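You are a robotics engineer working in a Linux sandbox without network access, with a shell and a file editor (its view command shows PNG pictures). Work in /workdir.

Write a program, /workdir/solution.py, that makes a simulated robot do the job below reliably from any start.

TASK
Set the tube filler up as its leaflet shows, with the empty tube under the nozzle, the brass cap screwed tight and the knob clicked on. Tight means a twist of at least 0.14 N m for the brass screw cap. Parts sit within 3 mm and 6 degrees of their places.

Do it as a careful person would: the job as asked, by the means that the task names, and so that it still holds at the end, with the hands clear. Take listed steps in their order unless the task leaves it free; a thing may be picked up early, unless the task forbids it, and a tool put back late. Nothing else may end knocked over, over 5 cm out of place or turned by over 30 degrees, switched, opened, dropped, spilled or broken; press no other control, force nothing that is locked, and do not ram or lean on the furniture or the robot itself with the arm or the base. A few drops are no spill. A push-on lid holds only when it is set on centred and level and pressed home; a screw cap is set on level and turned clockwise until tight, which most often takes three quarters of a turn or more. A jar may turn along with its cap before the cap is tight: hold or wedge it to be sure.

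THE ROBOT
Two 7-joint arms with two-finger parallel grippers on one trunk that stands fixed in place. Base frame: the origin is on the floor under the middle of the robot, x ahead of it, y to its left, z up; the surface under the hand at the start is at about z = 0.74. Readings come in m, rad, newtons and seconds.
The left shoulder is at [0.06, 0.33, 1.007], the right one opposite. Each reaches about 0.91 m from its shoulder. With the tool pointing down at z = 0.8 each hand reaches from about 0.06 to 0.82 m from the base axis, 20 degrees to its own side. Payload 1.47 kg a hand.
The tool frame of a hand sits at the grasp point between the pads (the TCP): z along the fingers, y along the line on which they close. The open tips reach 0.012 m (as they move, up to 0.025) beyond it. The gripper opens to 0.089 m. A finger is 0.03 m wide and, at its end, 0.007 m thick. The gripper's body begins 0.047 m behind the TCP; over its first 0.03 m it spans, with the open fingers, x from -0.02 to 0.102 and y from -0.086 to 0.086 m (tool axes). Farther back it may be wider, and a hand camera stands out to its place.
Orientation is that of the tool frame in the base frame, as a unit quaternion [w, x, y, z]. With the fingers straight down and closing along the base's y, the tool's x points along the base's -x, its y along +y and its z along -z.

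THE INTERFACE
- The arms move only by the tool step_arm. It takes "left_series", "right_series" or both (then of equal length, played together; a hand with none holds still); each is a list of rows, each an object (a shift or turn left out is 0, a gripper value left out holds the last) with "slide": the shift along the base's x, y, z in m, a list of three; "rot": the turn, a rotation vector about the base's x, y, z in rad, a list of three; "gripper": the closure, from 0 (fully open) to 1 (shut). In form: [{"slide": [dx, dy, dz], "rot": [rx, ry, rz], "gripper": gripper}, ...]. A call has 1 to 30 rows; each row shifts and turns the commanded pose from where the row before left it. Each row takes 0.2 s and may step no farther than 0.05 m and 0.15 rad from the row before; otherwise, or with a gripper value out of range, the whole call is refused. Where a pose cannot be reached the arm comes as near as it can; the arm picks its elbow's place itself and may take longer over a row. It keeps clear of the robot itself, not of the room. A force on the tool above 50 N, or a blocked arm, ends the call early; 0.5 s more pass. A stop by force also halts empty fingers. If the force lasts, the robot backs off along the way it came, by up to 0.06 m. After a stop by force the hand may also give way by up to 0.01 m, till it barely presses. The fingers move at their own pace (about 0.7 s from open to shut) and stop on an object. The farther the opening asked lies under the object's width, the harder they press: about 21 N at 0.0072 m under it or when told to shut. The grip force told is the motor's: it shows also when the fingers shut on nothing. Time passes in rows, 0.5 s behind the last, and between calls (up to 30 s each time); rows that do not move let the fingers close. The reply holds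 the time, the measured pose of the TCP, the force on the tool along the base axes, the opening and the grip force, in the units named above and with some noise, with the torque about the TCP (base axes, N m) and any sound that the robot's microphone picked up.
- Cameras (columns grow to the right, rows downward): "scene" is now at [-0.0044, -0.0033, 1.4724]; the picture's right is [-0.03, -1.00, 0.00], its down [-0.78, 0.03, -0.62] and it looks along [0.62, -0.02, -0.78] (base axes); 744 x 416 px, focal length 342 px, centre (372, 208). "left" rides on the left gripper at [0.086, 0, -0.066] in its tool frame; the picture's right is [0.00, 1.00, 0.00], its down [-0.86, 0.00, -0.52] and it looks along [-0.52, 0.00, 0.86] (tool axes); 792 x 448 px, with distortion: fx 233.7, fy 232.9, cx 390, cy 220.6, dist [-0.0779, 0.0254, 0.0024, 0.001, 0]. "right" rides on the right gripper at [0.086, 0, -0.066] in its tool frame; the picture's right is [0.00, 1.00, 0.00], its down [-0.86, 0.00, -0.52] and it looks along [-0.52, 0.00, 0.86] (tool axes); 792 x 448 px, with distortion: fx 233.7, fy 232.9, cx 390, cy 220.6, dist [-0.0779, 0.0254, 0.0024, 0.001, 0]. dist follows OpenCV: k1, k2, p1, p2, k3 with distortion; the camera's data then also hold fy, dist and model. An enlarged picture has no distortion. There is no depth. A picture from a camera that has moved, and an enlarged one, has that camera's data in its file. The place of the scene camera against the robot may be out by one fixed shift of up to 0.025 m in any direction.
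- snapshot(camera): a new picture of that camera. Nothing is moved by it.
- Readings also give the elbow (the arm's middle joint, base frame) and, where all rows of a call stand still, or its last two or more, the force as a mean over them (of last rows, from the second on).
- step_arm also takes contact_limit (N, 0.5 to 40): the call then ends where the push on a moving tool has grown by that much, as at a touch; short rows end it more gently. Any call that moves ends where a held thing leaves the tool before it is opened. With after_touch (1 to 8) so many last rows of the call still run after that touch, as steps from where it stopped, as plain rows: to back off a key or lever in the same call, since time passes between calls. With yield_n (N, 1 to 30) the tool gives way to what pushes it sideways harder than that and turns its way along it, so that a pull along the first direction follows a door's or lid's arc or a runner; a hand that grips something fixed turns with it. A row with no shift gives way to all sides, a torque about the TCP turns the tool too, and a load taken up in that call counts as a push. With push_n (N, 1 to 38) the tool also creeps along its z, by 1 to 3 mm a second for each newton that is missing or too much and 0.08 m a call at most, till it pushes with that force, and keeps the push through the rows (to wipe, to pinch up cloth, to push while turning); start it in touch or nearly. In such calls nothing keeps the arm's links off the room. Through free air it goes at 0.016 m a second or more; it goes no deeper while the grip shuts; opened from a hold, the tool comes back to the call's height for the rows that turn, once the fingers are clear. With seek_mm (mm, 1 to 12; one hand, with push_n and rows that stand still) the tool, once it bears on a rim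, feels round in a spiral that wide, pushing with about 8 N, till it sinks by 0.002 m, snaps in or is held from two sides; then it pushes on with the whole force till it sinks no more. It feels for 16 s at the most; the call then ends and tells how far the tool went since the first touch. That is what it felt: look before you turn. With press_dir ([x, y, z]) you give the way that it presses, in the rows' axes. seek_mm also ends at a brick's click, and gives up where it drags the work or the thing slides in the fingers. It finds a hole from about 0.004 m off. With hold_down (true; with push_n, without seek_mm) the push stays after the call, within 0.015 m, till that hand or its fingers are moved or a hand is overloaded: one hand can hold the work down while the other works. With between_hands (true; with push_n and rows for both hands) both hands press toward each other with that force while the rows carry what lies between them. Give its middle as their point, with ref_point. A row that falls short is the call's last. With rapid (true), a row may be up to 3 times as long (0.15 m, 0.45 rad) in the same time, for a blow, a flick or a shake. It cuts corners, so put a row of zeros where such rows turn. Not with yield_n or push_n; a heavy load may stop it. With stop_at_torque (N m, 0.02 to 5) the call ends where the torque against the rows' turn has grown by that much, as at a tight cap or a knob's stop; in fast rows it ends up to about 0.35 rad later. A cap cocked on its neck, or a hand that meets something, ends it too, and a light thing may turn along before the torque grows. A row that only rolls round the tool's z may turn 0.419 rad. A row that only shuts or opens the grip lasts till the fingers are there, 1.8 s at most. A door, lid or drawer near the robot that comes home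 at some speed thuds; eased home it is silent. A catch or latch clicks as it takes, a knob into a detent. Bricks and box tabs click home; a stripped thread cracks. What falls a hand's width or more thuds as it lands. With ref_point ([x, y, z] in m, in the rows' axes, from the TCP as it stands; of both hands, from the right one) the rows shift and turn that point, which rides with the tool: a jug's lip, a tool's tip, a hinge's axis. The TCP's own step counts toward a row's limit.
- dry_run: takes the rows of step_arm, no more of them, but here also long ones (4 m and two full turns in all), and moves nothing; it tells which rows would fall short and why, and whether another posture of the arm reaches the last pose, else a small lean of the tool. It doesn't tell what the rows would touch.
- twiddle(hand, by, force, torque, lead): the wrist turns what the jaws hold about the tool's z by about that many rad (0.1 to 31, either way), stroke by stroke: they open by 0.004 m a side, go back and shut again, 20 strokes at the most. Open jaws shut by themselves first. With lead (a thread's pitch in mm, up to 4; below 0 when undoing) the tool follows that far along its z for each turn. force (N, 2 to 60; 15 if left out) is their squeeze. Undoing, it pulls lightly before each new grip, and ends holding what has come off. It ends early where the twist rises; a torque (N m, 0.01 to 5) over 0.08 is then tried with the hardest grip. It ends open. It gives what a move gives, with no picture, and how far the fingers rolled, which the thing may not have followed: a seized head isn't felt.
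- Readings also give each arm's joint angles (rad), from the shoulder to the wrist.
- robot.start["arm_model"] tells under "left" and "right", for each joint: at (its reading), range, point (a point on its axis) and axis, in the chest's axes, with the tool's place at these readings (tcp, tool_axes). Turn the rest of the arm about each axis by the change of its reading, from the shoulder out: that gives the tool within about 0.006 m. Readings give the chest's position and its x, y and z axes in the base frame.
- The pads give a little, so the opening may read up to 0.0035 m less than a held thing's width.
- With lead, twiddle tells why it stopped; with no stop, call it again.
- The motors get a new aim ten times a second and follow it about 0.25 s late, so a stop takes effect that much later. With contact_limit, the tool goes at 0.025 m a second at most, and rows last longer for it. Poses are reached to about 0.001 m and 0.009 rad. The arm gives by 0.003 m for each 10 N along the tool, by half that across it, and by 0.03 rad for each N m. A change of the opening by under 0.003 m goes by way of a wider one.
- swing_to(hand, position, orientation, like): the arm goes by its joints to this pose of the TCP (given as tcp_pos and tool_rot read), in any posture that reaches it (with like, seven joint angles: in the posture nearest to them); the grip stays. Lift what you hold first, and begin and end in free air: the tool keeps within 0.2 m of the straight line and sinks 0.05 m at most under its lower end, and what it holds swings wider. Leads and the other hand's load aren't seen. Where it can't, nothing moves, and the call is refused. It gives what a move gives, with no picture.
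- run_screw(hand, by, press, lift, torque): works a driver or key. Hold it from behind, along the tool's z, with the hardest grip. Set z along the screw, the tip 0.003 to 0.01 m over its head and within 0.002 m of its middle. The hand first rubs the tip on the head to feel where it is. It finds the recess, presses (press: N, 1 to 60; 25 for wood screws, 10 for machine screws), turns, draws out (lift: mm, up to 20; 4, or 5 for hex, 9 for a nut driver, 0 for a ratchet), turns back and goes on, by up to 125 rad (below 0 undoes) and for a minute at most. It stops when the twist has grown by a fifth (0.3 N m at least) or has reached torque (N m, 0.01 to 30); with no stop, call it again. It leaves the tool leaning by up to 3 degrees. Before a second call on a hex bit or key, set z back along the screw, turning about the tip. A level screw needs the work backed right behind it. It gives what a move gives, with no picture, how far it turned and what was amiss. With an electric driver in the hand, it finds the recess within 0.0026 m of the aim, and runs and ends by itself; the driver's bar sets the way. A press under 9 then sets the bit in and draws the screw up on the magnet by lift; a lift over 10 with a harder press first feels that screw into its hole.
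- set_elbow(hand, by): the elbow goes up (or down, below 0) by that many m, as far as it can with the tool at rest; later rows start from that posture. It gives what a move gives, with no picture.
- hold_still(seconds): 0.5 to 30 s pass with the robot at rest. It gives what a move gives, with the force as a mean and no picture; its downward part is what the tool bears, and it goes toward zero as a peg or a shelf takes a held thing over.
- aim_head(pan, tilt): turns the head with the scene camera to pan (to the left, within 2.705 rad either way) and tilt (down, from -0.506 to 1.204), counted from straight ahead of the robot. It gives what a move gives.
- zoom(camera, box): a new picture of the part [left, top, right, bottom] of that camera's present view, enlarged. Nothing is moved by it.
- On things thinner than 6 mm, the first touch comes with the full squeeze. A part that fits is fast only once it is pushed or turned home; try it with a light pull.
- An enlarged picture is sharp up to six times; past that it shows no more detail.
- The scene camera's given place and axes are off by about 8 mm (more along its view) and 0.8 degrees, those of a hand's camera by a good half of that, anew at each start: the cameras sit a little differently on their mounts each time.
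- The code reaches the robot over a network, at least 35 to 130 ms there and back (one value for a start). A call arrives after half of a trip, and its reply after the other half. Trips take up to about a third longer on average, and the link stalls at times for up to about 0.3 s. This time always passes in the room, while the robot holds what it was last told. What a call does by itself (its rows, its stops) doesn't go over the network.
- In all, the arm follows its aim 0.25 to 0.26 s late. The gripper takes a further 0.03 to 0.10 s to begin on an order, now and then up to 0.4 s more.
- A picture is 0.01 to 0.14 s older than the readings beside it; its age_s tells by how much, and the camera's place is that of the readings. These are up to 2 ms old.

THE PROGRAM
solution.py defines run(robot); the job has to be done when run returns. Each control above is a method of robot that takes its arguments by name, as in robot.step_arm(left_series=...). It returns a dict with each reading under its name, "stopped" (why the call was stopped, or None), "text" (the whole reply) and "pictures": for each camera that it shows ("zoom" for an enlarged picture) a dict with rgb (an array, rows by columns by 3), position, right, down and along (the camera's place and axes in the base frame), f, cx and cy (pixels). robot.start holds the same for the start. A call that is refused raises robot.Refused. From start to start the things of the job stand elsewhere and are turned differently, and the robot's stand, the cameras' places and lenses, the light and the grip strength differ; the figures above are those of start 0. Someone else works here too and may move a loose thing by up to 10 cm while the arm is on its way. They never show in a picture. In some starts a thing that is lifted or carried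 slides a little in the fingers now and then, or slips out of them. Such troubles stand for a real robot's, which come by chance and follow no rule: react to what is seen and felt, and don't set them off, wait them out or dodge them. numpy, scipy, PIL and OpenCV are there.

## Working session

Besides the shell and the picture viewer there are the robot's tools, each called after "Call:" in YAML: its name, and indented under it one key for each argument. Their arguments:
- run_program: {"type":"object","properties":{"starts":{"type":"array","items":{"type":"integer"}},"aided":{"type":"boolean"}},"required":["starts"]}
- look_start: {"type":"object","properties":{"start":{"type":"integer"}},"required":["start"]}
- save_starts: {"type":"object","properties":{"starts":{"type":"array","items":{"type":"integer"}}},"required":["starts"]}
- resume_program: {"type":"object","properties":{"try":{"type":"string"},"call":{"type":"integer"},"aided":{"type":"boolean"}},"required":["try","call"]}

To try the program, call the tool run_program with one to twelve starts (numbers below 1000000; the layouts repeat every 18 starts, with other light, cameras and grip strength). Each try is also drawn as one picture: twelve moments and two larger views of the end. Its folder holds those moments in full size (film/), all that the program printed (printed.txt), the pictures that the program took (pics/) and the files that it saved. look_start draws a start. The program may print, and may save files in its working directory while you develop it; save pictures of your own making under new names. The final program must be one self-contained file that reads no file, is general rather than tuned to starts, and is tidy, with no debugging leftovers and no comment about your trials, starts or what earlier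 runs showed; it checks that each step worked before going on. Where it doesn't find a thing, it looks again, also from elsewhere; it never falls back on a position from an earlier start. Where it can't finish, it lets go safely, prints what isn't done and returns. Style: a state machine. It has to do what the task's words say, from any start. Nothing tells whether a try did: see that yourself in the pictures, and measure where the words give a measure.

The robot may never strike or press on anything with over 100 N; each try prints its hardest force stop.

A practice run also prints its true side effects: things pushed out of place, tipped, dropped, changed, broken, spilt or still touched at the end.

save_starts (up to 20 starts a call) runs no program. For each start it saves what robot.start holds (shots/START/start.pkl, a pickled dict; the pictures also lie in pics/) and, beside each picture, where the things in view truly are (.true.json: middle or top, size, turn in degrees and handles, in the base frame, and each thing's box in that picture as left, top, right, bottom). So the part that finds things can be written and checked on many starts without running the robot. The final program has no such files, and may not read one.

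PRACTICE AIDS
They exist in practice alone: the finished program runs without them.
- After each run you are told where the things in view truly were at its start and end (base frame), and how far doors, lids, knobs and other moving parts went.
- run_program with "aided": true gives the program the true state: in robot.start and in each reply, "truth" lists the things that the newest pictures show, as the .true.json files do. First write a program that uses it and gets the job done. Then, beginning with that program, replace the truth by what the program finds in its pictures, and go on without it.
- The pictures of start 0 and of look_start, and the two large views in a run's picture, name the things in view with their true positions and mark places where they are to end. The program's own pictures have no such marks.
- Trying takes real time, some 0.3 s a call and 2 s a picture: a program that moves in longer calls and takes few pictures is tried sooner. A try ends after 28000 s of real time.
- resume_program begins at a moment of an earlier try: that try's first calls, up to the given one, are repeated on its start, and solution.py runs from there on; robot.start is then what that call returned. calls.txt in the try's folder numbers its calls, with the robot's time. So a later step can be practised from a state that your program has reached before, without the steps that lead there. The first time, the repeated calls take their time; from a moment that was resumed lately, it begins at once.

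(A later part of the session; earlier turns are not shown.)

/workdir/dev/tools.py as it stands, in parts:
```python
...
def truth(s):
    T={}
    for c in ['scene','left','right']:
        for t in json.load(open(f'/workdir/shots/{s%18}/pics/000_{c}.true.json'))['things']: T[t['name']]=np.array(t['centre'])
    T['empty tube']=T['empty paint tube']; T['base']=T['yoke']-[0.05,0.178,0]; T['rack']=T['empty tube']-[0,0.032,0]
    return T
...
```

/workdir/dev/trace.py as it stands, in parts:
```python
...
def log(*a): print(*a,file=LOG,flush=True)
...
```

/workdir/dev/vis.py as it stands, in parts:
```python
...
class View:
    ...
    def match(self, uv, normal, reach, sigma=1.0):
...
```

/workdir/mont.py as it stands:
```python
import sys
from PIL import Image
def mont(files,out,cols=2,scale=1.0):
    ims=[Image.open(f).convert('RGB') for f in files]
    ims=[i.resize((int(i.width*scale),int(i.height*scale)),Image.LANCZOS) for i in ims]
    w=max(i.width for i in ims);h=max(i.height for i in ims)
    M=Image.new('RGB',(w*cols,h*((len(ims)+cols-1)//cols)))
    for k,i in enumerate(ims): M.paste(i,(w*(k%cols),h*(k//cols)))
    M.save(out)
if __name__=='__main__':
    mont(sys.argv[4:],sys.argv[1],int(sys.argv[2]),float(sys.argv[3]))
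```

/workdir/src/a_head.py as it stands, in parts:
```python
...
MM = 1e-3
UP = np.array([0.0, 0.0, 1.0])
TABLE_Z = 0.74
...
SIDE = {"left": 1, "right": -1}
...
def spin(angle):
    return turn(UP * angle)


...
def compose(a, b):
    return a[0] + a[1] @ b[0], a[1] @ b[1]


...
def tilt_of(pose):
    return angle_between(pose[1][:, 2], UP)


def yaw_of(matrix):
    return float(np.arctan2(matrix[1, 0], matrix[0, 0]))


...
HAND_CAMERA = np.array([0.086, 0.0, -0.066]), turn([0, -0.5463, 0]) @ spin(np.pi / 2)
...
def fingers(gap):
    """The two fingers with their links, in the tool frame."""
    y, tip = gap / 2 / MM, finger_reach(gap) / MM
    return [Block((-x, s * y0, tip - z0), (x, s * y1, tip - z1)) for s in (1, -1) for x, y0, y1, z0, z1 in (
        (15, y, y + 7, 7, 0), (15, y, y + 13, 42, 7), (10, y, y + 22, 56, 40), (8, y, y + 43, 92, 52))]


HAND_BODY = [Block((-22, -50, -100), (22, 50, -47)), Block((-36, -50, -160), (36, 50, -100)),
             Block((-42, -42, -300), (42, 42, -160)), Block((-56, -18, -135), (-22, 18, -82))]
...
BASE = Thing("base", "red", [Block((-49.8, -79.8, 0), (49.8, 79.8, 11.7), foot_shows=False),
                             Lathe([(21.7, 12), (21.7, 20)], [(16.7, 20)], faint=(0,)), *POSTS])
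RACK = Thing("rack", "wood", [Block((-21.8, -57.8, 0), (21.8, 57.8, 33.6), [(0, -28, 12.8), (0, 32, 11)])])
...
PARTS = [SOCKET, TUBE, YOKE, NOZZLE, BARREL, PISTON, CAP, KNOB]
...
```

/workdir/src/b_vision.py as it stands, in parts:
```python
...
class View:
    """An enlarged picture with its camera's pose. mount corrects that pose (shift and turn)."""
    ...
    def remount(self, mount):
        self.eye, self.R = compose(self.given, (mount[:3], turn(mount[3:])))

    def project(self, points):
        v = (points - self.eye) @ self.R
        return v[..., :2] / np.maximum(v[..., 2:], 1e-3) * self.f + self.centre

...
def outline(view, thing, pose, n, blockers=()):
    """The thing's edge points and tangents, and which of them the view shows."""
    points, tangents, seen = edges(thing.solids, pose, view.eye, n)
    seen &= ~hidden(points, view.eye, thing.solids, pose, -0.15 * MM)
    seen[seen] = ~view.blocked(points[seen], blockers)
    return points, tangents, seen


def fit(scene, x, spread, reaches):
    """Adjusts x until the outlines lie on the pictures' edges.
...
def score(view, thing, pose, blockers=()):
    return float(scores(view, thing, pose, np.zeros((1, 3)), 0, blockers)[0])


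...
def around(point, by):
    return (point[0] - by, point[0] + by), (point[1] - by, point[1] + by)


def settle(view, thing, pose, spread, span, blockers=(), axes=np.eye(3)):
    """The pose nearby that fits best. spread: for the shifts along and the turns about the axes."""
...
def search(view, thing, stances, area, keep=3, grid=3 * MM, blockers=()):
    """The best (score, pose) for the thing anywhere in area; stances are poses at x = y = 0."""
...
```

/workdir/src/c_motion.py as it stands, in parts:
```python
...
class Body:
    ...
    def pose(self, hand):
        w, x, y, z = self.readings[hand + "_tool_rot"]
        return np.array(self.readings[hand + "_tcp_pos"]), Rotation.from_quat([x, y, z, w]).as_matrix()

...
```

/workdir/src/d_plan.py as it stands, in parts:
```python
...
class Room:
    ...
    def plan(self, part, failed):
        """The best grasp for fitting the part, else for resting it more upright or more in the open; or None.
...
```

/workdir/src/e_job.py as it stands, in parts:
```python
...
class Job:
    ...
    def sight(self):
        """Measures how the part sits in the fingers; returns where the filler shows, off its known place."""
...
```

View /tmp/m.png

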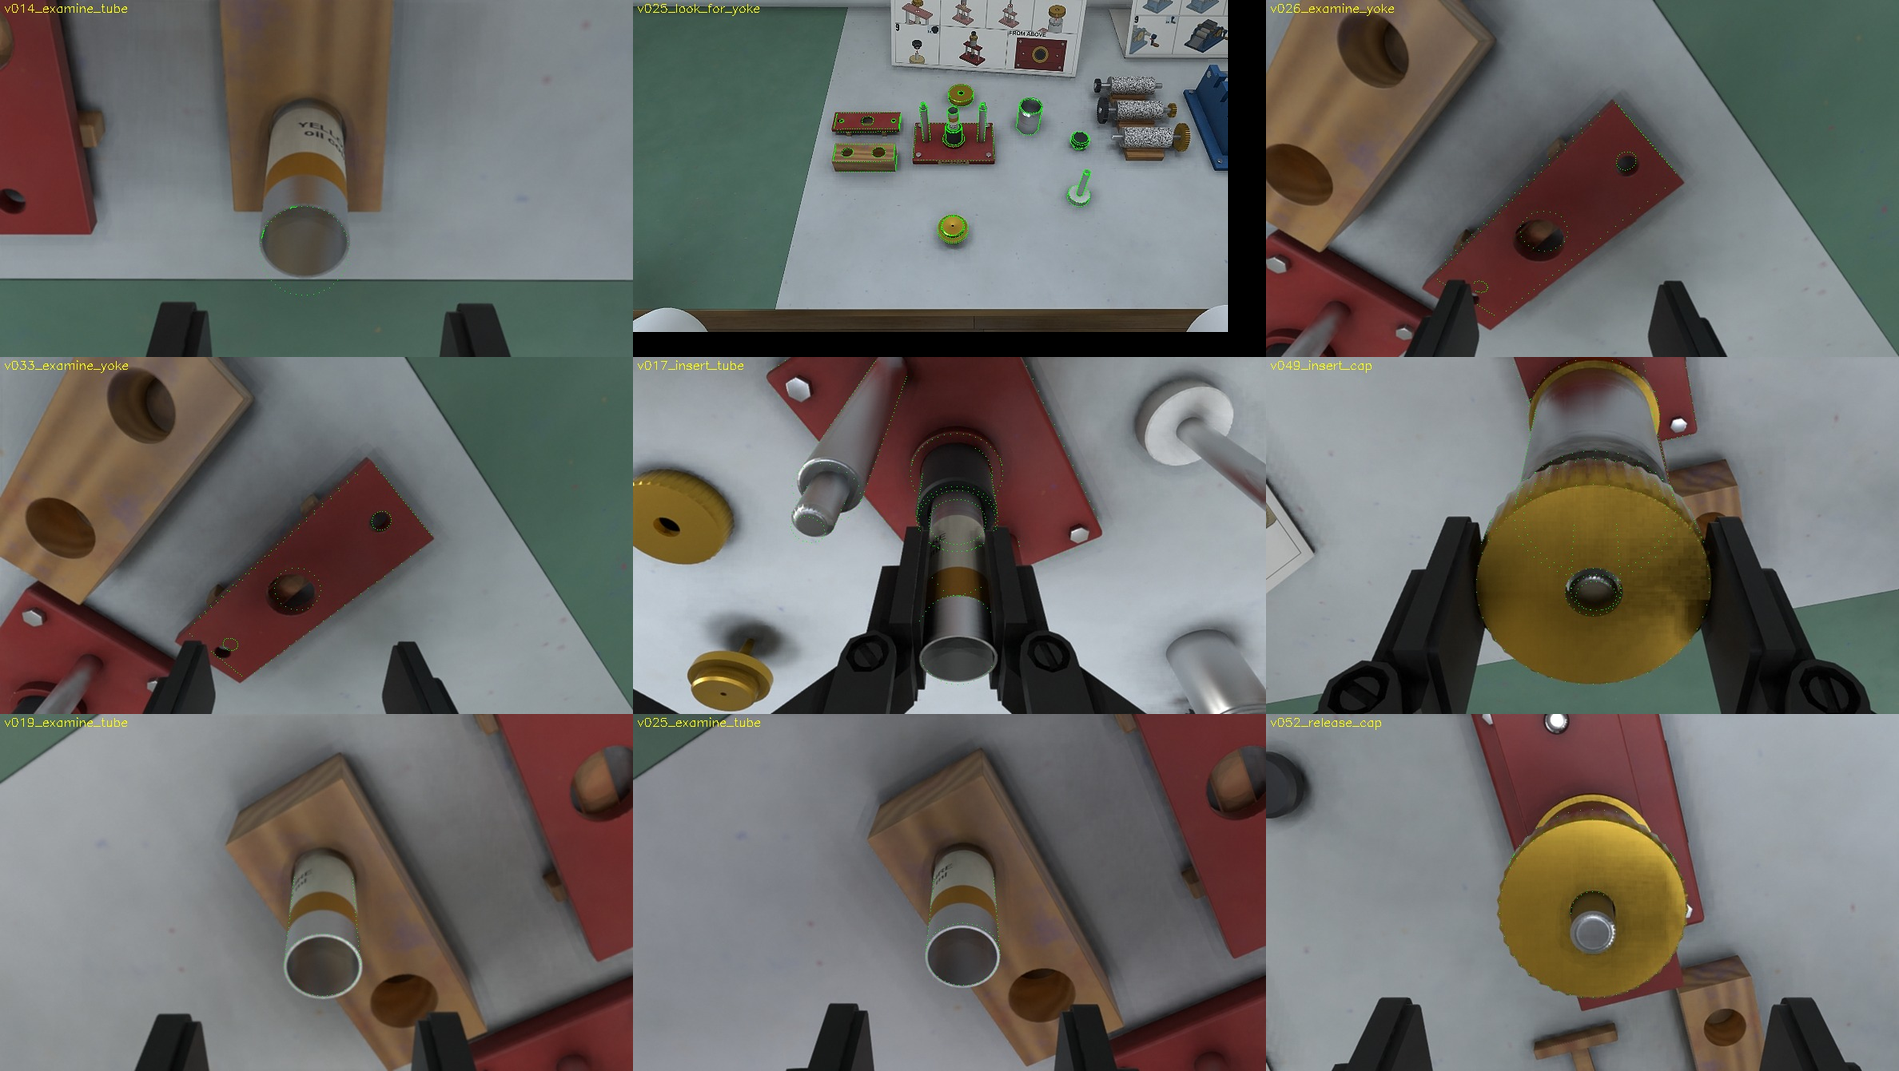

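```bash
cd /workdir/runs && for s in 1 9; do grep -B3 'TROUBLE.*slipped' 014_start$s/log.txt | cut -c1-330; done; grep -v '^      #' 014_start9/log.txt | cut -c1-190 | sed -n '/examine piston/,/accept piston/p' | grep -v '^== \(choose\|survey\|accept\|recover\)'; echo; grep -v '^      #' 014_start6/log.txt | cut -c1-190 | sed -n '/examine empty/,/accept empty/p' | grep -v '^== \(choose\|survey\|accept\|recover\)'
```

```text
      #52 128.8 step_arm l n7  [485.5 109.4 942.7] F [-0.3, 0.1, -1.2] gap 0.0314 27.5 q [ 0.7  2.  -0.   1.  -1.3] 
      #53 132.0 step_arm l n13  [634.5 -50.  939.9] F [0.3, 0.3, -1.3] gap 0.0314 27.4 q [ 0.5  0.8 -0.4  1.5 -1.1] 
      #54 134.5 step_arm l n7  [634.  -49.3 817.1] F [0.0, 0.3, -1.0] gap 0.0222 0.1 q [ 0.5  1.  -0.5  1.2 -1. ] ['stopped in row 7 (left hand): the held thing left the tool; the commanded pose is now the ']
!! TROUBLE the tube socket slipped out of the left hand
--
      #101 255.9 step_arm l n13 {'contact_limit': 15} [400.5 138.4 809.1] F [0.3, 0.2, 0.7] gap 0.0313 26.2 q [ 0.1  2.7 -1.6  0.6  2.4] 
== carry tube socket #101 t=255.9 cpu=67
      #102 258.3 step_arm l n6  [399.6 138.7 906.1] F [-0.7, -0.2, -0.4] gap 0.0232 0.0 q [ 0.1  2.7 -1.2  0.6  1.9] ['stopped in row 6 (left hand): the held thing left the tool; the commanded pose is now the ']
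!! TROUBLE the tube socket slipped out of the left hand
      #216 406.9 step_arm r n13 {'contact_limit': 15} [ 658.6 -109.6  859.1] F [0.6, 0.0, -1.0] gap 0.0119 23.5 q [ 0.5  1.4 -0.4  1.1  1.6] 
== carry piston #216 t=406.9 cpu=41
      #217 410.1 step_arm r n9  [ 658.3 -109.3 1051.2] F [0.2, -0.4, 0.0] gap 0.0017 0.0 q [ 0.6  0.8 -0.4  1.7  1.6] ['heard: thud', 'stopped in row 9 (right hand): the held thing left the tool; the commanded pose is now the']
!! TROUBLE the piston slipped out of the right hand
--
      #253 512.5 step_arm r n13 {'contact_limit': 15} [ 656.6 -107.7  859.9] F [-0.8, -0.7, 0.0] gap 0.0117 23.1 q [-0.4  1.4  0.3  1.1  1.2] 
== carry piston #253 t=512.5 cpu=70
      #254 514.8 step_arm r n9  [ 654.8 -107.3 1001.9] F [-0.8, -1.0, 2.0] gap 0.0019 0.1 q [-0.4  1.1  0.3  1.4  1.3] ['stopped in row 8 (right hand): the held thing left the tool; the commanded pose is now the']
!! TROUBLE the piston slipped out of the right hand
== examine piston #202 t=381.4 cpu=40
   recognise v35 0.84 [ 659.   -111.08  738.7 ] tilt 0.0 az -0 believed [ 660.35 -111.59  738.7 ] tilt 0.0 az 0
== take piston #207 t=392.3 cpu=41
   reached piston right kind () lean 0.00 yaw 2.09 merit 14.5 [ 659.17 -111.    738.7 ] tilt 0.0 az -0 0.78 held [ 0.    0.   82.06]
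== carry piston #216 t=406.9 cpu=41
!! TROUBLE the piston slipped out of the right hand
== look_for piston #222 t=421.2 cpu=41
   spot v38 True ('[ 877.19 -395.1   760.46] tilt 101.3 az 74', 0.5500174979192107)
== examine piston #223 t=421.2 cpu=52
   recognise v39 None None believed [ 877.19 -395.1   760.46] tilt 101.3 az 74
   recognise v40 None None believed [ 877.19 -395.1   760.46] tilt 101.3 az 74
== look_for piston #232 t=450.4 cpu=56
   spot v41 True ('[ 661.7  -109.85  738.7 ] tilt 0.0 az 0', 0.4974117803843828)
== examine piston #237 t=463.6 cpu=67
   recognise v42 0.74 [ 656.38 -109.13  738.7 ] tilt 0.0 az -0 believed [ 661.7  -109.85  738.7 ] tilt 0.0 az 0
== take piston #242 t=485.9 cpu=70
   reached piston right kind () lean 0.00 yaw 2.09 merit 14.5 [ 656.14 -108.34  738.7 ] tilt 0.0 az -0 0.79 held [ 0.    0.   82.06]
== carry piston #253 t=512.5 cpu=70
!! TROUBLE the piston slipped out of the right hand
== look_for piston #259 t=526.5 cpu=70
   spot v45 True ('[ 663.29 -109.25  738.7 ] tilt 0.0 az 0', 0.5100547722796014)
== examine piston #260 t=526.5 cpu=84
   recognise v46 0.72 [ 657.52 -108.31  738.7 ] tilt 0.0 az -0 believed [ 663.29 -109.25  738.7 ] tilt 0.0 az 0
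== take piston #265 t=552.1 cpu=88
   reached piston right kind () lean 0.00 yaw 2.09 merit 14.5 [ 657.49 -107.81  738.7 ] tilt 0.0 az -0 0.8 held [ 0.    0.   82.06]
== carry piston #277 t=580.1 cpu=88
   sight v48 0.68 held [-1.2  -0.17 82.14] pose [533.91 -50.22 936.66] tilt 0.3 az 15 stack [ 0.79  0.31 -0.  ]
== insert piston #282 t=587.1 cpu=88
   lower True height 0.2 [ 0.68 -0.57]
== release piston #289 t=598.3 cpu=88
   placed v49 True 0.63 [ 1.02  0.12 -0.04] tilt 0.1

== examine empty tube #102 t=222.8 cpu=37
   recognise v19 0.55 [522.03 121.82 750.15] tilt 27.7 az 61 believed [534.18 154.2  744.07] tilt 0.0 az 1
== take empty tube #108 t=234.4 cpu=53
!! TROUBLE the empty tube is not between the fingers
== examine empty tube #120 t=272.0 cpu=53
   recognise v22 0.81 [539.17 152.36 744.07] tilt 0.0 az -180 believed [522.03 121.82 750.15] tilt 27.7 az 61
== take empty tube #125 t=293.3 cpu=68
   reached empty tube left kind ('left', np.float64(0.0), np.float64(0.013000000000000001), 0, 0) lean 0.00 yaw 1.31 merit 26.5 [539.12 152.88 744.07] tilt 0.0 az -180 0.56 held [-0.   -0.  
== carry empty tube #135 t=312.9 cpu=69
   sight v24 0.63 held [-0.81  0.22 74.71] pose [583.21 -51.09 811.88] tilt 0.4 az 180 stack [ 0.18 -0.13 -0.  ]
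== insert empty tube #141 t=321.6 cpu=69
   lower True height -0.9 [ 0.06 -0.35]
== release empty tube #147 t=330.7 cpu=69
   placed v25 True 0.79 [ 0.06 -0.92 -1.41] tilt 0.4
```

```bash
cd /workdir/runs && python3 - <<'E'
import re,glob
for f in sorted(glob.glob('01[34]_start*/log.txt')):
    L=open(f).read().split('\n'); out=[]; plan=None
    for l in L:
        m=re.match(r'   reached (.*?) (left|right) kind.*held \[(.*)\]',l)
        if m: plan=(m.group(1).split()[-1],[float(x) for x in m.group(3).split()])
        m=re.match(r'   sight v\d+ ([\d.]+) held \[(.*?)\] pose.* tilt ([\d.]+)',l)
        if m and plan:
            h=[float(x) for x in m.group(2).split()]
            out.append(f"{plan[0][:4]}({h[0]-plan[1][0]:.1f},{h[1]-plan[1][1]:.1f},{h[2]-plan[1][2]:.1f};{m.group(3)})"); plan=None
    print(f[:11],' '.join(out))
E
grep -h "heard" 01[34]*/log.txt | sed 's/.*\(heard[^]]*\).*/\1/' | sort | uniq -c
```

```text
013_start0/ sock(0.7,0.2,-1.3;0.4) tube(-4.1,0.1,0.2;2.5) yoke(0.1,0.3,-0.3;0.6) nozz(0.4,0.1,-0.8;0.2) barr(-1.3,0.2,0.6;0.7) pist(-0.2,0.1,-0.1;0.6) cap(1.2,0.2,-0.6;0.2) knob(-1.3,0.2,0.3;0.1)
013_start3/ sock(0.1,0.1,-0.6;0.4) tube(0.0,-0.0,0.4;0.7) yoke(-0.2,0.1,-0.6;0.2) nozz(1.0,0.3,-0.1;0.4) barr(-0.8,-0.1,0.7;0.4) pist(-0.5,0.3,-0.0;0.2) cap(0.6,-0.1,-0.6;0.2) knob(0.5,0.0,-0.5;0.2)
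014_start1/ sock(0.0,0.3,0.2;90.0) sock(-1.9,0.2,3.4;0.2) tube(0.1,-0.2,-2.1;0.5) yoke(-0.5,0.2,0.7;0.1) nozz(0.7,-0.4,0.1;0.2) barr(-1.9,-0.1,1.3;0.4) pist(0.8,0.1,-1.1;0.6) pist(1.7,0.1,-1.6;0.2) cap(0.2,0.0,0.0;0.4) knob(-0.0,-0.1,-0.0;0.3)
014_start2/ sock(0.2,0.1,3.9;0.7) tube(-0.7,-0.1,0.6;1.0) yoke(-0.2,0.1,-5.6;3.2) nozz(0.4,-0.0,-1.2;0.4) barr(0.7,0.2,-0.3;0.1) pist(-1.0,0.0,0.2;0.2) cap(0.2,-0.0,-0.7;0.0) knob(-1.2,0.2,-0.2;0.3)
014_start4/ sock(-25.3,0.9,-21.0;59.8) tube(-3.0,-0.0,-0.2;2.3) yoke(-0.5,0.2,1.0;0.2) nozz(-0.3,0.2,-0.3;0.2) barr(1.9,-0.3,-1.2;0.3) pist(0.9,-0.2,-1.3;0.3) cap(0.1,-0.0,-0.2;0.6) knob(1.0,-0.3,-0.5;0.2)
014_start5/ sock(-0.5,0.2,0.7;0.5) tube(0.3,0.2,-2.7;0.3) yoke(-0.1,0.1,-0.1;0.3) nozz(-0.2,0.0,-0.5;0.3) barr(-0.5,0.1,0.3;0.3) pist(-0.1,0.0,-0.7;0.1) cap(-0.1,0.0,-0.6;0.4) knob(-0.3,0.0,0.2;0.2)
014_start6/ sock(-1.9,-0.0,-5.0;21.0) tube(-0.8,0.2,0.8;0.4) yoke(0.2,0.1,1.3;0.5) nozz(-0.4,-0.1,-1.0;0.3) barr(-0.8,0.1,0.6;0.6) pist(0.4,-0.1,-0.4;0.2) cap(0.6,-0.0,-0.4;0.1) knob(-0.8,-0.1,0.7;0.2)
014_start7/ sock(-0.1,0.1,-0.2;0.1) tube(-0.2,-1.5,-4.1;0.6) yoke(0.8,-1.1,-1.2;0.3) yoke(-0.9,0.2,3.2;1.4) nozz(-0.3,-1.4,0.7;0.6) nozz(1.8,-1.4,0.1;0.3) nozz(-0.2,-1.3,-1.0;0.3) nozz(0.3,-1.3,-0.2;0.6) nozz(1.6,-1.3,0.4;0.3)
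014_start8/ sock(-0.4,0.4,-0.4;0.4) tube(0.1,0.1,1.0;1.4) yoke(-0.0,0.5,0.1;0.5) nozz(-0.1,0.5,-1.4;0.2) barr(-1.4,-0.1,1.1;0.5) pist(1.1,0.1,-3.4;0.6) cap(0.5,0.4,0.3;0.3)
014_start9/ sock(-0.1,0.3,-0.3;0.2) tube(-0.4,0.5,-3.5;1.3) yoke(1.4,0.5,0.4;0.1) nozz(-0.8,0.3,0.3;0.6) barr(0.1,-0.3,0.2;0.2) pist(-1.2,-0.2,0.1;0.3) cap(-0.7,-0.4,-0.1;0.1) knob(-0.6,0.2,-0.9;0.3)
      1 heard: snap', 'stopped in row 10 (left hand): it sank and bears again, or is held from two sides; the com'
      1 heard: snap', 'stopped in row 10 (right hand): it sank and bears again, or is held from two sides; the co'
      2 heard: snap', 'stopped in row 7 (left hand): the force on the tool changed by as much as was asked; the c'
      1 heard: snap', 'stopped in row 7 (right hand): the force on the tool changed by as much as was asked; the '
      1 heard: snap', 'stopped in row 8 (left hand): the force on the tool changed by as much as was asked; the c'
      2 heard: snap', 'stopped in row 8 (right hand): the force on the tool changed by as much as was asked; the '
      1 heard: thud', 'stopped in row 9 (right hand): the held thing left the tool; the commanded pose is now the'
```

```bash
cd /workdir/runs && for s in 4 6; do grep -v '^      #' 014_start$s/log.txt | cut -c1-190 | sed -n '/take tube socket/,/accept tube socket/p' | grep -v '^== \(choose\|survey\|accept\|recover\)'; done; python3 ../mont.py /tmp/m.png 3 0.8 $(ls 014_start4/v*socket.jpg | sed -n '3,5p') $(ls 014_start6/v*socket.jpg | sed -n '4,6p') 014_start2/v011*.jpg 014_start9/v038*.jpg 014_start1/v022*.jpg
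```

```text
== take tube socket #42 t=105.2 cpu=29
   reached tube socket right kind ('right', np.float64(0.0), np.float64(0.011), 0, 0) lean 0.00 yaw -1.57 merit 24.1 [675.07 -51.62 739.48] tilt 0.0 az 180 0.7 held [ 0.   0.  42.7]
== carry tube socket #49 t=118.6 cpu=29
   sight v11 0.42 held [-25.27   0.95  21.71] pose [535.39 -25.39 795.34] tilt 59.8 az 90 stack [-0.37  0.29  0.  ]
   sight v12 0.44 held [ 1.26  0.04 42.52] pose [564.44  -9.14 789.43] tilt 68.3 az 165 stack [-0.37  0.28  0.  ]
   sight v13 0.0 held [ 1.26  0.04 42.52] pose [534.64   0.19 775.59] tilt 0.2 az -1 stack [0.08 0.12 0.  ]
== insert tube socket #64 t=149.5 cpu=35
   sight v14 0.0 held [ 1.26  0.04 42.52] pose [533.99   0.74 755.06] tilt 0.3 az -0 stack [0.3  0.13 0.  ]
   lower True height 1.6 [-0.02  0.46]
== release tube socket #74 t=162.4 cpu=38
   placed v15 True 0.68 [0.35 0.68 0.73] tilt 0.2
== take tube socket #45 t=113.9 cpu=31
   reached tube socket left kind ('left', np.float64(-0.15), np.float64(0.011), 0, 0) lean 0.15 yaw -1.31 merit 21.5 [723.9   67.09 740.07] tilt 0.0 az -180 0.68 held [ 4.33 -0.   42.37]
== carry tube socket #56 t=137.9 cpu=32
   sight v11 0.33 held [ 2.42 -0.02 37.4 ] pose [585.82 -51.05 781.36] tilt 21.0 az 90 stack [ 0.07 -0.15 -0.  ]
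   sight v12 0.39 held [ 3.38  0.03 37.52] pose [585.44 -47.82 775.92] tilt 0.9 az 165 stack [ 0.05 -0.    0.  ]
== insert tube socket #66 t=154.6 cpu=34
   sight v13 0.41 held [ 3.27  0.06 37.73] pose [583.17 -49.8  763.63] tilt 0.7 az 165 stack [-0.24  0.14  0.  ]
   lower False height 9.6 [-0.73 -0.09]
   sight v14 0.41 held [ 3.22  0.08 38.01] pose [583.37 -49.93 763.29] tilt 1.6 az 165 stack [-0.22  0.12  0.  ]
   lower False height 9.2 [-0.54 -0.22]
   sight v15 0.4 held [ 3.28  0.08 38.05] pose [584.33 -49.81 771.67] tilt 0.2 az 165 stack [0.07 0.15 0.  ]
   sight v16 0.62 held [ 5.56  0.   41.52] pose [584.04 -45.28 759.92] tilt 19.5 az -90 stack [-0.16  0.1   0.  ]
   lower False height 5.8 [0.11 4.28]
   lower True height 0.7 [0.23 1.1 ]
== release tube socket #92 t=205.3 cpu=37
   placed v17 True 0.46 [ 0.26 -0.58 -0.07] tilt 0.1
```

View /tmp/m.png

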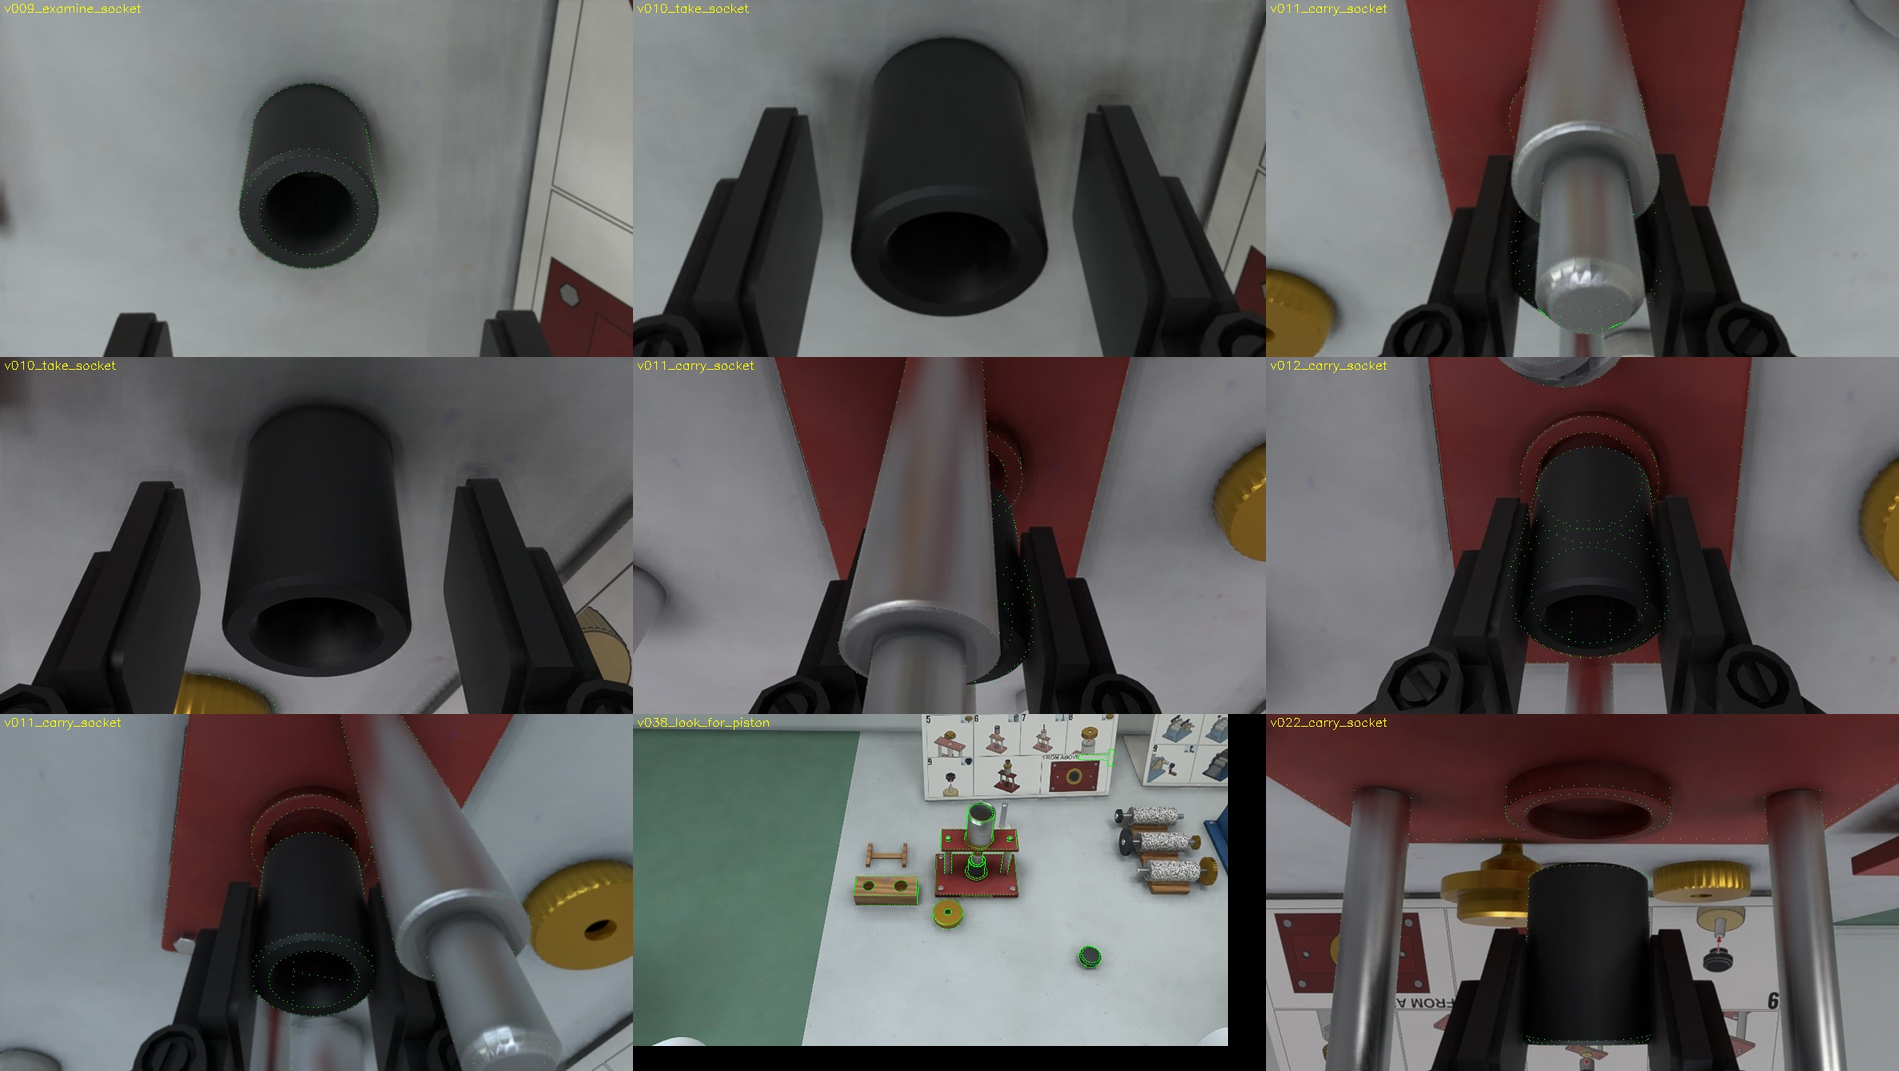

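```bash
cd /workdir && cat dev/tools.py && cp -r src dev/src_014 && cat >> dev/tools.py <<'E'

import glob, os
BY={t.name:t for t in [BASE,RACK,*PARTS]}
def load(path,mount=None):
    """A saved view; with mount, remounted from the nominal camera pose."""
    d=pickle.load(open(path,'rb'))
    bl=[(fingers(d['gap'])+HAND_BODY,d['tool'])] if d['tool'] is not None else []
    v=View(d,d['pose'] if mount is None else compose(d['tool'],HAND_CAMERA),np.zeros(6) if mount is None else mount,bl)
    v.d=d; v.where={BY[k]:p for k,p in d['where'].items()}; v.name=os.path.basename(path)[:-4]
    return v
def state_at(run,call):
    fs=sorted(glob.glob(f'{run}/state_*.pkl')); f=[x for x in fs if int(os.path.basename(x)[6:10])<=call][-1]
    return pickle.load(open(f,'rb'))
def ps(p): return 'None' if p is None else f"{np.round(p[0]*1000,1)} tilt {np.degrees(tilt_of(p)):.1f} az {np.degrees(np.arctan2(p[1][1,2],p[1][0,2]) if np.sin(tilt_of(p))>.1 else yaw_of(p[1])):.0f}"
def draw(v,items,blockers=(),label=''):
    img=v.rgb.copy()
    for th,pose in items:
        p,t,seen=outline(v,th,pose,64,blockers)
        for u in np.round(v.project(p[seen])).astype(int): img[u[1],u[0]]=(0,255,0)
    cv2.putText(img,label or getattr(v,'name',''),(5,15),0,.5,(255,255,0)); return img
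def sheet(imgs,cols,path='/tmp/m.png',scale=1):
    imgs=[cv2.resize(cv2.resize(i,(792,448)),None,fx=scale,fy=scale,interpolation=cv2.INTER_AREA) for i in imgs]
    while len(imgs)%cols: imgs.append(imgs[0]*0)
    cv2.imwrite(path,np.vstack([np.hstack(imgs[i:i+cols]) for i in range(0,len(imgs),cols)])[...,::-1])
E
cat > /tmp/c1.py <<'E'
from dev.tools import *
import time
for run in sorted(glob.glob('runs/01[34]_start*')):
    s=int(run.split('start')[1]); y=truth(s)
    vs=[load(f,np.zeros(6)) for f in sorted(glob.glob(run+'/v*_calibrate_.pkl'))]
    guess=pickle.load(open(run+'/state_0006_calibrate.pkl','rb'))['where']['base']
    for hand in SIDE:
        views=[v for v in vs if v.d['camera']==hand]; sight=[]; sc=[]; t0=time.time()
        for v in views:
            st=[(UP*(TABLE_Z+dz),guess[1]@spin(a)) for a in (-0.04,0,0.04) for dz in np.arange(-0.018,0.019,0.006)]
            c=[settle(v,BASE,p,[3*MM]*3+[0.01]*3,4*MM) for _,p in search(v,BASE,st,around(guess[0],0.05),keep=2)]
            p=max(c,key=lambda p:score(v,BASE,p)); sight.append(p[0]); sc.append(round(score(v,BASE,p),2))
        out=[]
        for zs in (0.3,0.01):
            for v in views: v.remount(np.zeros(6))
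            rows = np.vstack([np.c_[-view.R, np.eye(3)] for view in views] + [np.diag([0.05, 0.05, 0.05, 0, 0, 3])])
            rough = np.linalg.lstsq(rows, np.r_[np.ravel(sight), np.zeros(5), 3 * TABLE_Z], rcond=None)[0]
            def scene(x):
                for view in views: view.remount(x[:6])
                return [(view, BASE, (x[6:9], spin(x[9])), ()) for view in views]
            x = fit(scene, np.r_[rough[:3], 0, 0, 0, rough[3:5],TABLE_Z, yaw_of(p[1])],[3 * MM] * 3 + [0.01] * 3 + [3 * MM, 3 * MM, zs * MM, 0.02], [8, 6, 5, 4, 3, 3, 2, 2, 1.5, 1.5])
            out.append(f"{np.round(x[:3]*1e3,1)} {np.round(x[6:9]*1e3,1)} {[round(score(*i),2) for i in scene(x)]}")
        print(s,hand[0],sc,'rough',np.round(rough[:3]*1e3,1),*out,'%.0fs'%(time.time()-t0))
E
python3 /tmp/c1.py
```

```text
import sys,pickle,time,json,glob; sys.path.insert(0,'/workdir')
import importlib,types
S=types.ModuleType('S'); sys.modules['S']=S
exec(compile(''.join(open(f).read() for f in sorted(glob.glob('/workdir/src/[a-z]_*.py'))),'/workdir/all.py','exec'),S.__dict__)
globals().update({k:v for k,v in S.__dict__.items() if not k.startswith('__')})
from PIL import Image
np.set_printoptions(precision=3,suppress=True,linewidth=200)
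def truth(s):
    T={}
    for c in ['scene','left','right']:
        for t in json.load(open(f'/workdir/shots/{s%18}/pics/000_{c}.true.json'))['things']: T[t['name']]=np.array(t['centre'])
    T['empty tube']=T['empty paint tube']; T['base']=T['yoke']-[0.05,0.178,0]; T['rack']=T['empty tube']-[0,0.032,0]
    return T
def paint(img,view,thing,pose,col=(0,255,0),n=64,blockers=()):
    p,t,seen=outline(view,thing,pose,n,blockers)
    for u in np.round(view.project(p[seen])).astype(int): img[u[1],u[0]]=col
    return img
0 l [0.72, 0.76, 0.82] rough [3.3 0.4 0.9] [2.3 0.9 1.3] [534.   50.2 740. ] [0.75, 0.76, 0.82] [2.3 0.9 1.3] [534.   50.2 740. ] [0.75, 0.76, 0.82] 8s
0 r [0.66, 0.79, 0.78] rough [ 1.6 -0.5 -3.2] [-1.   0.8 -3. ] [534.   50.2 740. ] [0.65, 0.79, 0.77] [-1.   0.8 -3. ] [534.   50.2 740. ] [0.65, 0.79, 0.77] 7s
3 l [0.69, 0.71, 0.84] rough [ 1.8 -2.7  3.7] [ 2.8 -4.   3.1] [583.9 100.4 740. ] [0.69, 0.71, 0.84] [ 2.8 -4.   3.1] [583.9 100.4 740. ] [0.69, 0.71, 0.84] 7s
3 r [0.69, 0.78, 0.82] rough [ 2.6 -5.  -6.6] [ 3.1 -3.5 -6.9] [583.9 100.3 739.9] [0.64, 0.8, 0.83] [ 3.2 -3.5 -7. ] [583.9 100.3 740. ] [0.64, 0.8, 0.83] 7s
1 l [0.72, 0.66, 0.63] rough [ 3.5  3.  -3.2] [ 2.3  1.8 -3.9] [634.  -49.8 740.1] [0.69, 0.66, 0.62] [ 2.3  1.8 -3.8] [634.  -49.8 740. ] [0.69, 0.66, 0.62] 7s
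1 r [0.79, 0.75, 0.61] rough [ 2.3 -4.5 -4.1] [ 2.3 -3.7 -4.1] [634.  -50.1 740. ] [0.74, 0.75, 0.6] [ 2.2 -3.7 -4.1] [634.  -50.1 740. ] [0.74, 0.75, 0.6] 8s
2 l [0.72, 0.71, 0.76] rough [-3.4 -3.8  0.8] [-2.5 -3.2  0.6] [583.8   0.2 740. ] [0.71, 0.71, 0.76] [-2.5 -3.2  0.6] [583.8   0.2 740. ] [0.71, 0.71, 0.76] 7s
2 r [0.7, 0.77, 0.79] rough [-2.1 -2.9  4.9] [-1.8 -4.5  4.8] [583.9   0.2 739.9] [0.69, 0.78, 0.79] [-1.8 -4.5  4.8] [583.9   0.2 740. ] [0.69, 0.78, 0.79] 7s
4 l [0.73, 0.72, 0.73] rough [-0.9 -7.7  3.4] [ 1.1 -6.5  3. ] [533.9   0.3 740.1] [0.72, 0.71, 0.72] [ 1.1 -6.6  3. ] [533.9   0.3 740. ] [0.72, 0.72, 0.72] 7s
4 r [0.74, 0.79, 0.77] rough [-2.4 -1.9  1.8] [-1.9  0.1  1.5] [533.8   0.2 739.9] [0.69, 0.78, 0.77] [-1.9  0.2  1.4] [533.8   0.1 740. ] [0.69, 0.78, 0.77] 7s
5 l [0.66, 0.74, 0.79] rough [ 3.3 -0.1  0.3] [ 0.8 -0.5  0.1] [533.8   0.  739.9] [0.67, 0.74, 0.79] [ 0.8 -0.5  0. ] [533.8   0.  740. ] [0.67, 0.74, 0.78] 7s
5 r [0.67, 0.8, 0.8] rough [ 3.7 -2.9 -5.9] [ 1.4 -2.6 -5.9] [533.8  -0.  740. ] [0.64, 0.81, 0.79] [ 1.4 -2.6 -5.9] [533.8  -0.  740. ] [0.64, 0.81, 0.79] 7s
6 l [0.75, 0.71, 0.81] rough [1.6 1.2 6.2] [1.6 1.9 6. ] [583.9 -49.7 740. ] [0.72, 0.72, 0.8] [1.6 1.9 6. ] [583.9 -49.7 740. ] [0.72, 0.71, 0.8] 7s
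6 r [0.75, 0.78, 0.8] rough [ 0.7 -1.4  2.5] [-1.6 -2.5  2.4] [583.8 -49.7 740. ] [0.73, 0.78, 0.79] [-1.6 -2.5  2.4] [583.8 -49.7 740. ] [0.73, 0.78, 0.79] 8s
7 l [0.72, 0.68, 0.78, 0.62, 0.7] rough [ 4.7  0.1 15. ] [ 3.5  0.4 15. ] [534.    0.2 740. ] [0.71, 0.69, 0.77, 0.62, 0.7] [ 3.5  0.4 15.1] [534.    0.2 740. ] [0.71, 0.69, 0.77, 0.62, 0.7] 12s
7 r [0.7, 0.81, 0.79] rough [ 1.6 -0.   8.3] [-0.  -0.9  8.4] [533.9   0.2 740. ] [0.71, 0.8, 0.79] [-0.  -1.   8.4] [533.9   0.2 740. ] [0.71, 0.8, 0.79] 7s
8 l [0.76, 0.69, 0.74] rough [ 0.4  1.4 -7.2] [-0.1  2.2 -7.5] [583.9 -49.8 740. ] [0.74, 0.69, 0.74] [-0.1  2.2 -7.5] [583.9 -49.8 740. ] [0.74, 0.69, 0.74] 6s
8 r [0.77, 0.79, 0.75] rough [ 5.1 -1.6  2.5] [ 5.  -2.3  2.5] [584.  -49.8 739.9] [0.74, 0.8, 0.75] [ 5.  -2.3  2.4] [584.  -49.8 740. ] [0.74, 0.8, 0.75] 7s
9 l [0.77, 0.71, 0.63] rough [ 2.  -4.3  7.4] [ 1.3 -4.1  7.8] [534.  -49.9 739.9] [0.79, 0.7, 0.76] [ 1.1 -4.1  7.7] [533.9 -49.9 740. ] [0.79, 0.7, 0.76] 6s
9 r [0.7, 0.78, 0.73, 0.74] rough [ -1.5   1.2 -11.3] [ -1.8   1.4 -11.3] [533.9 -49.7 739.9] [0.71, 0.78, 0.72, 0.72] [ -1.8   1.5 -11.4] [533.9 -49.7 740. ] [0.71, 0.78, 0.72, 0.72] 9s
```

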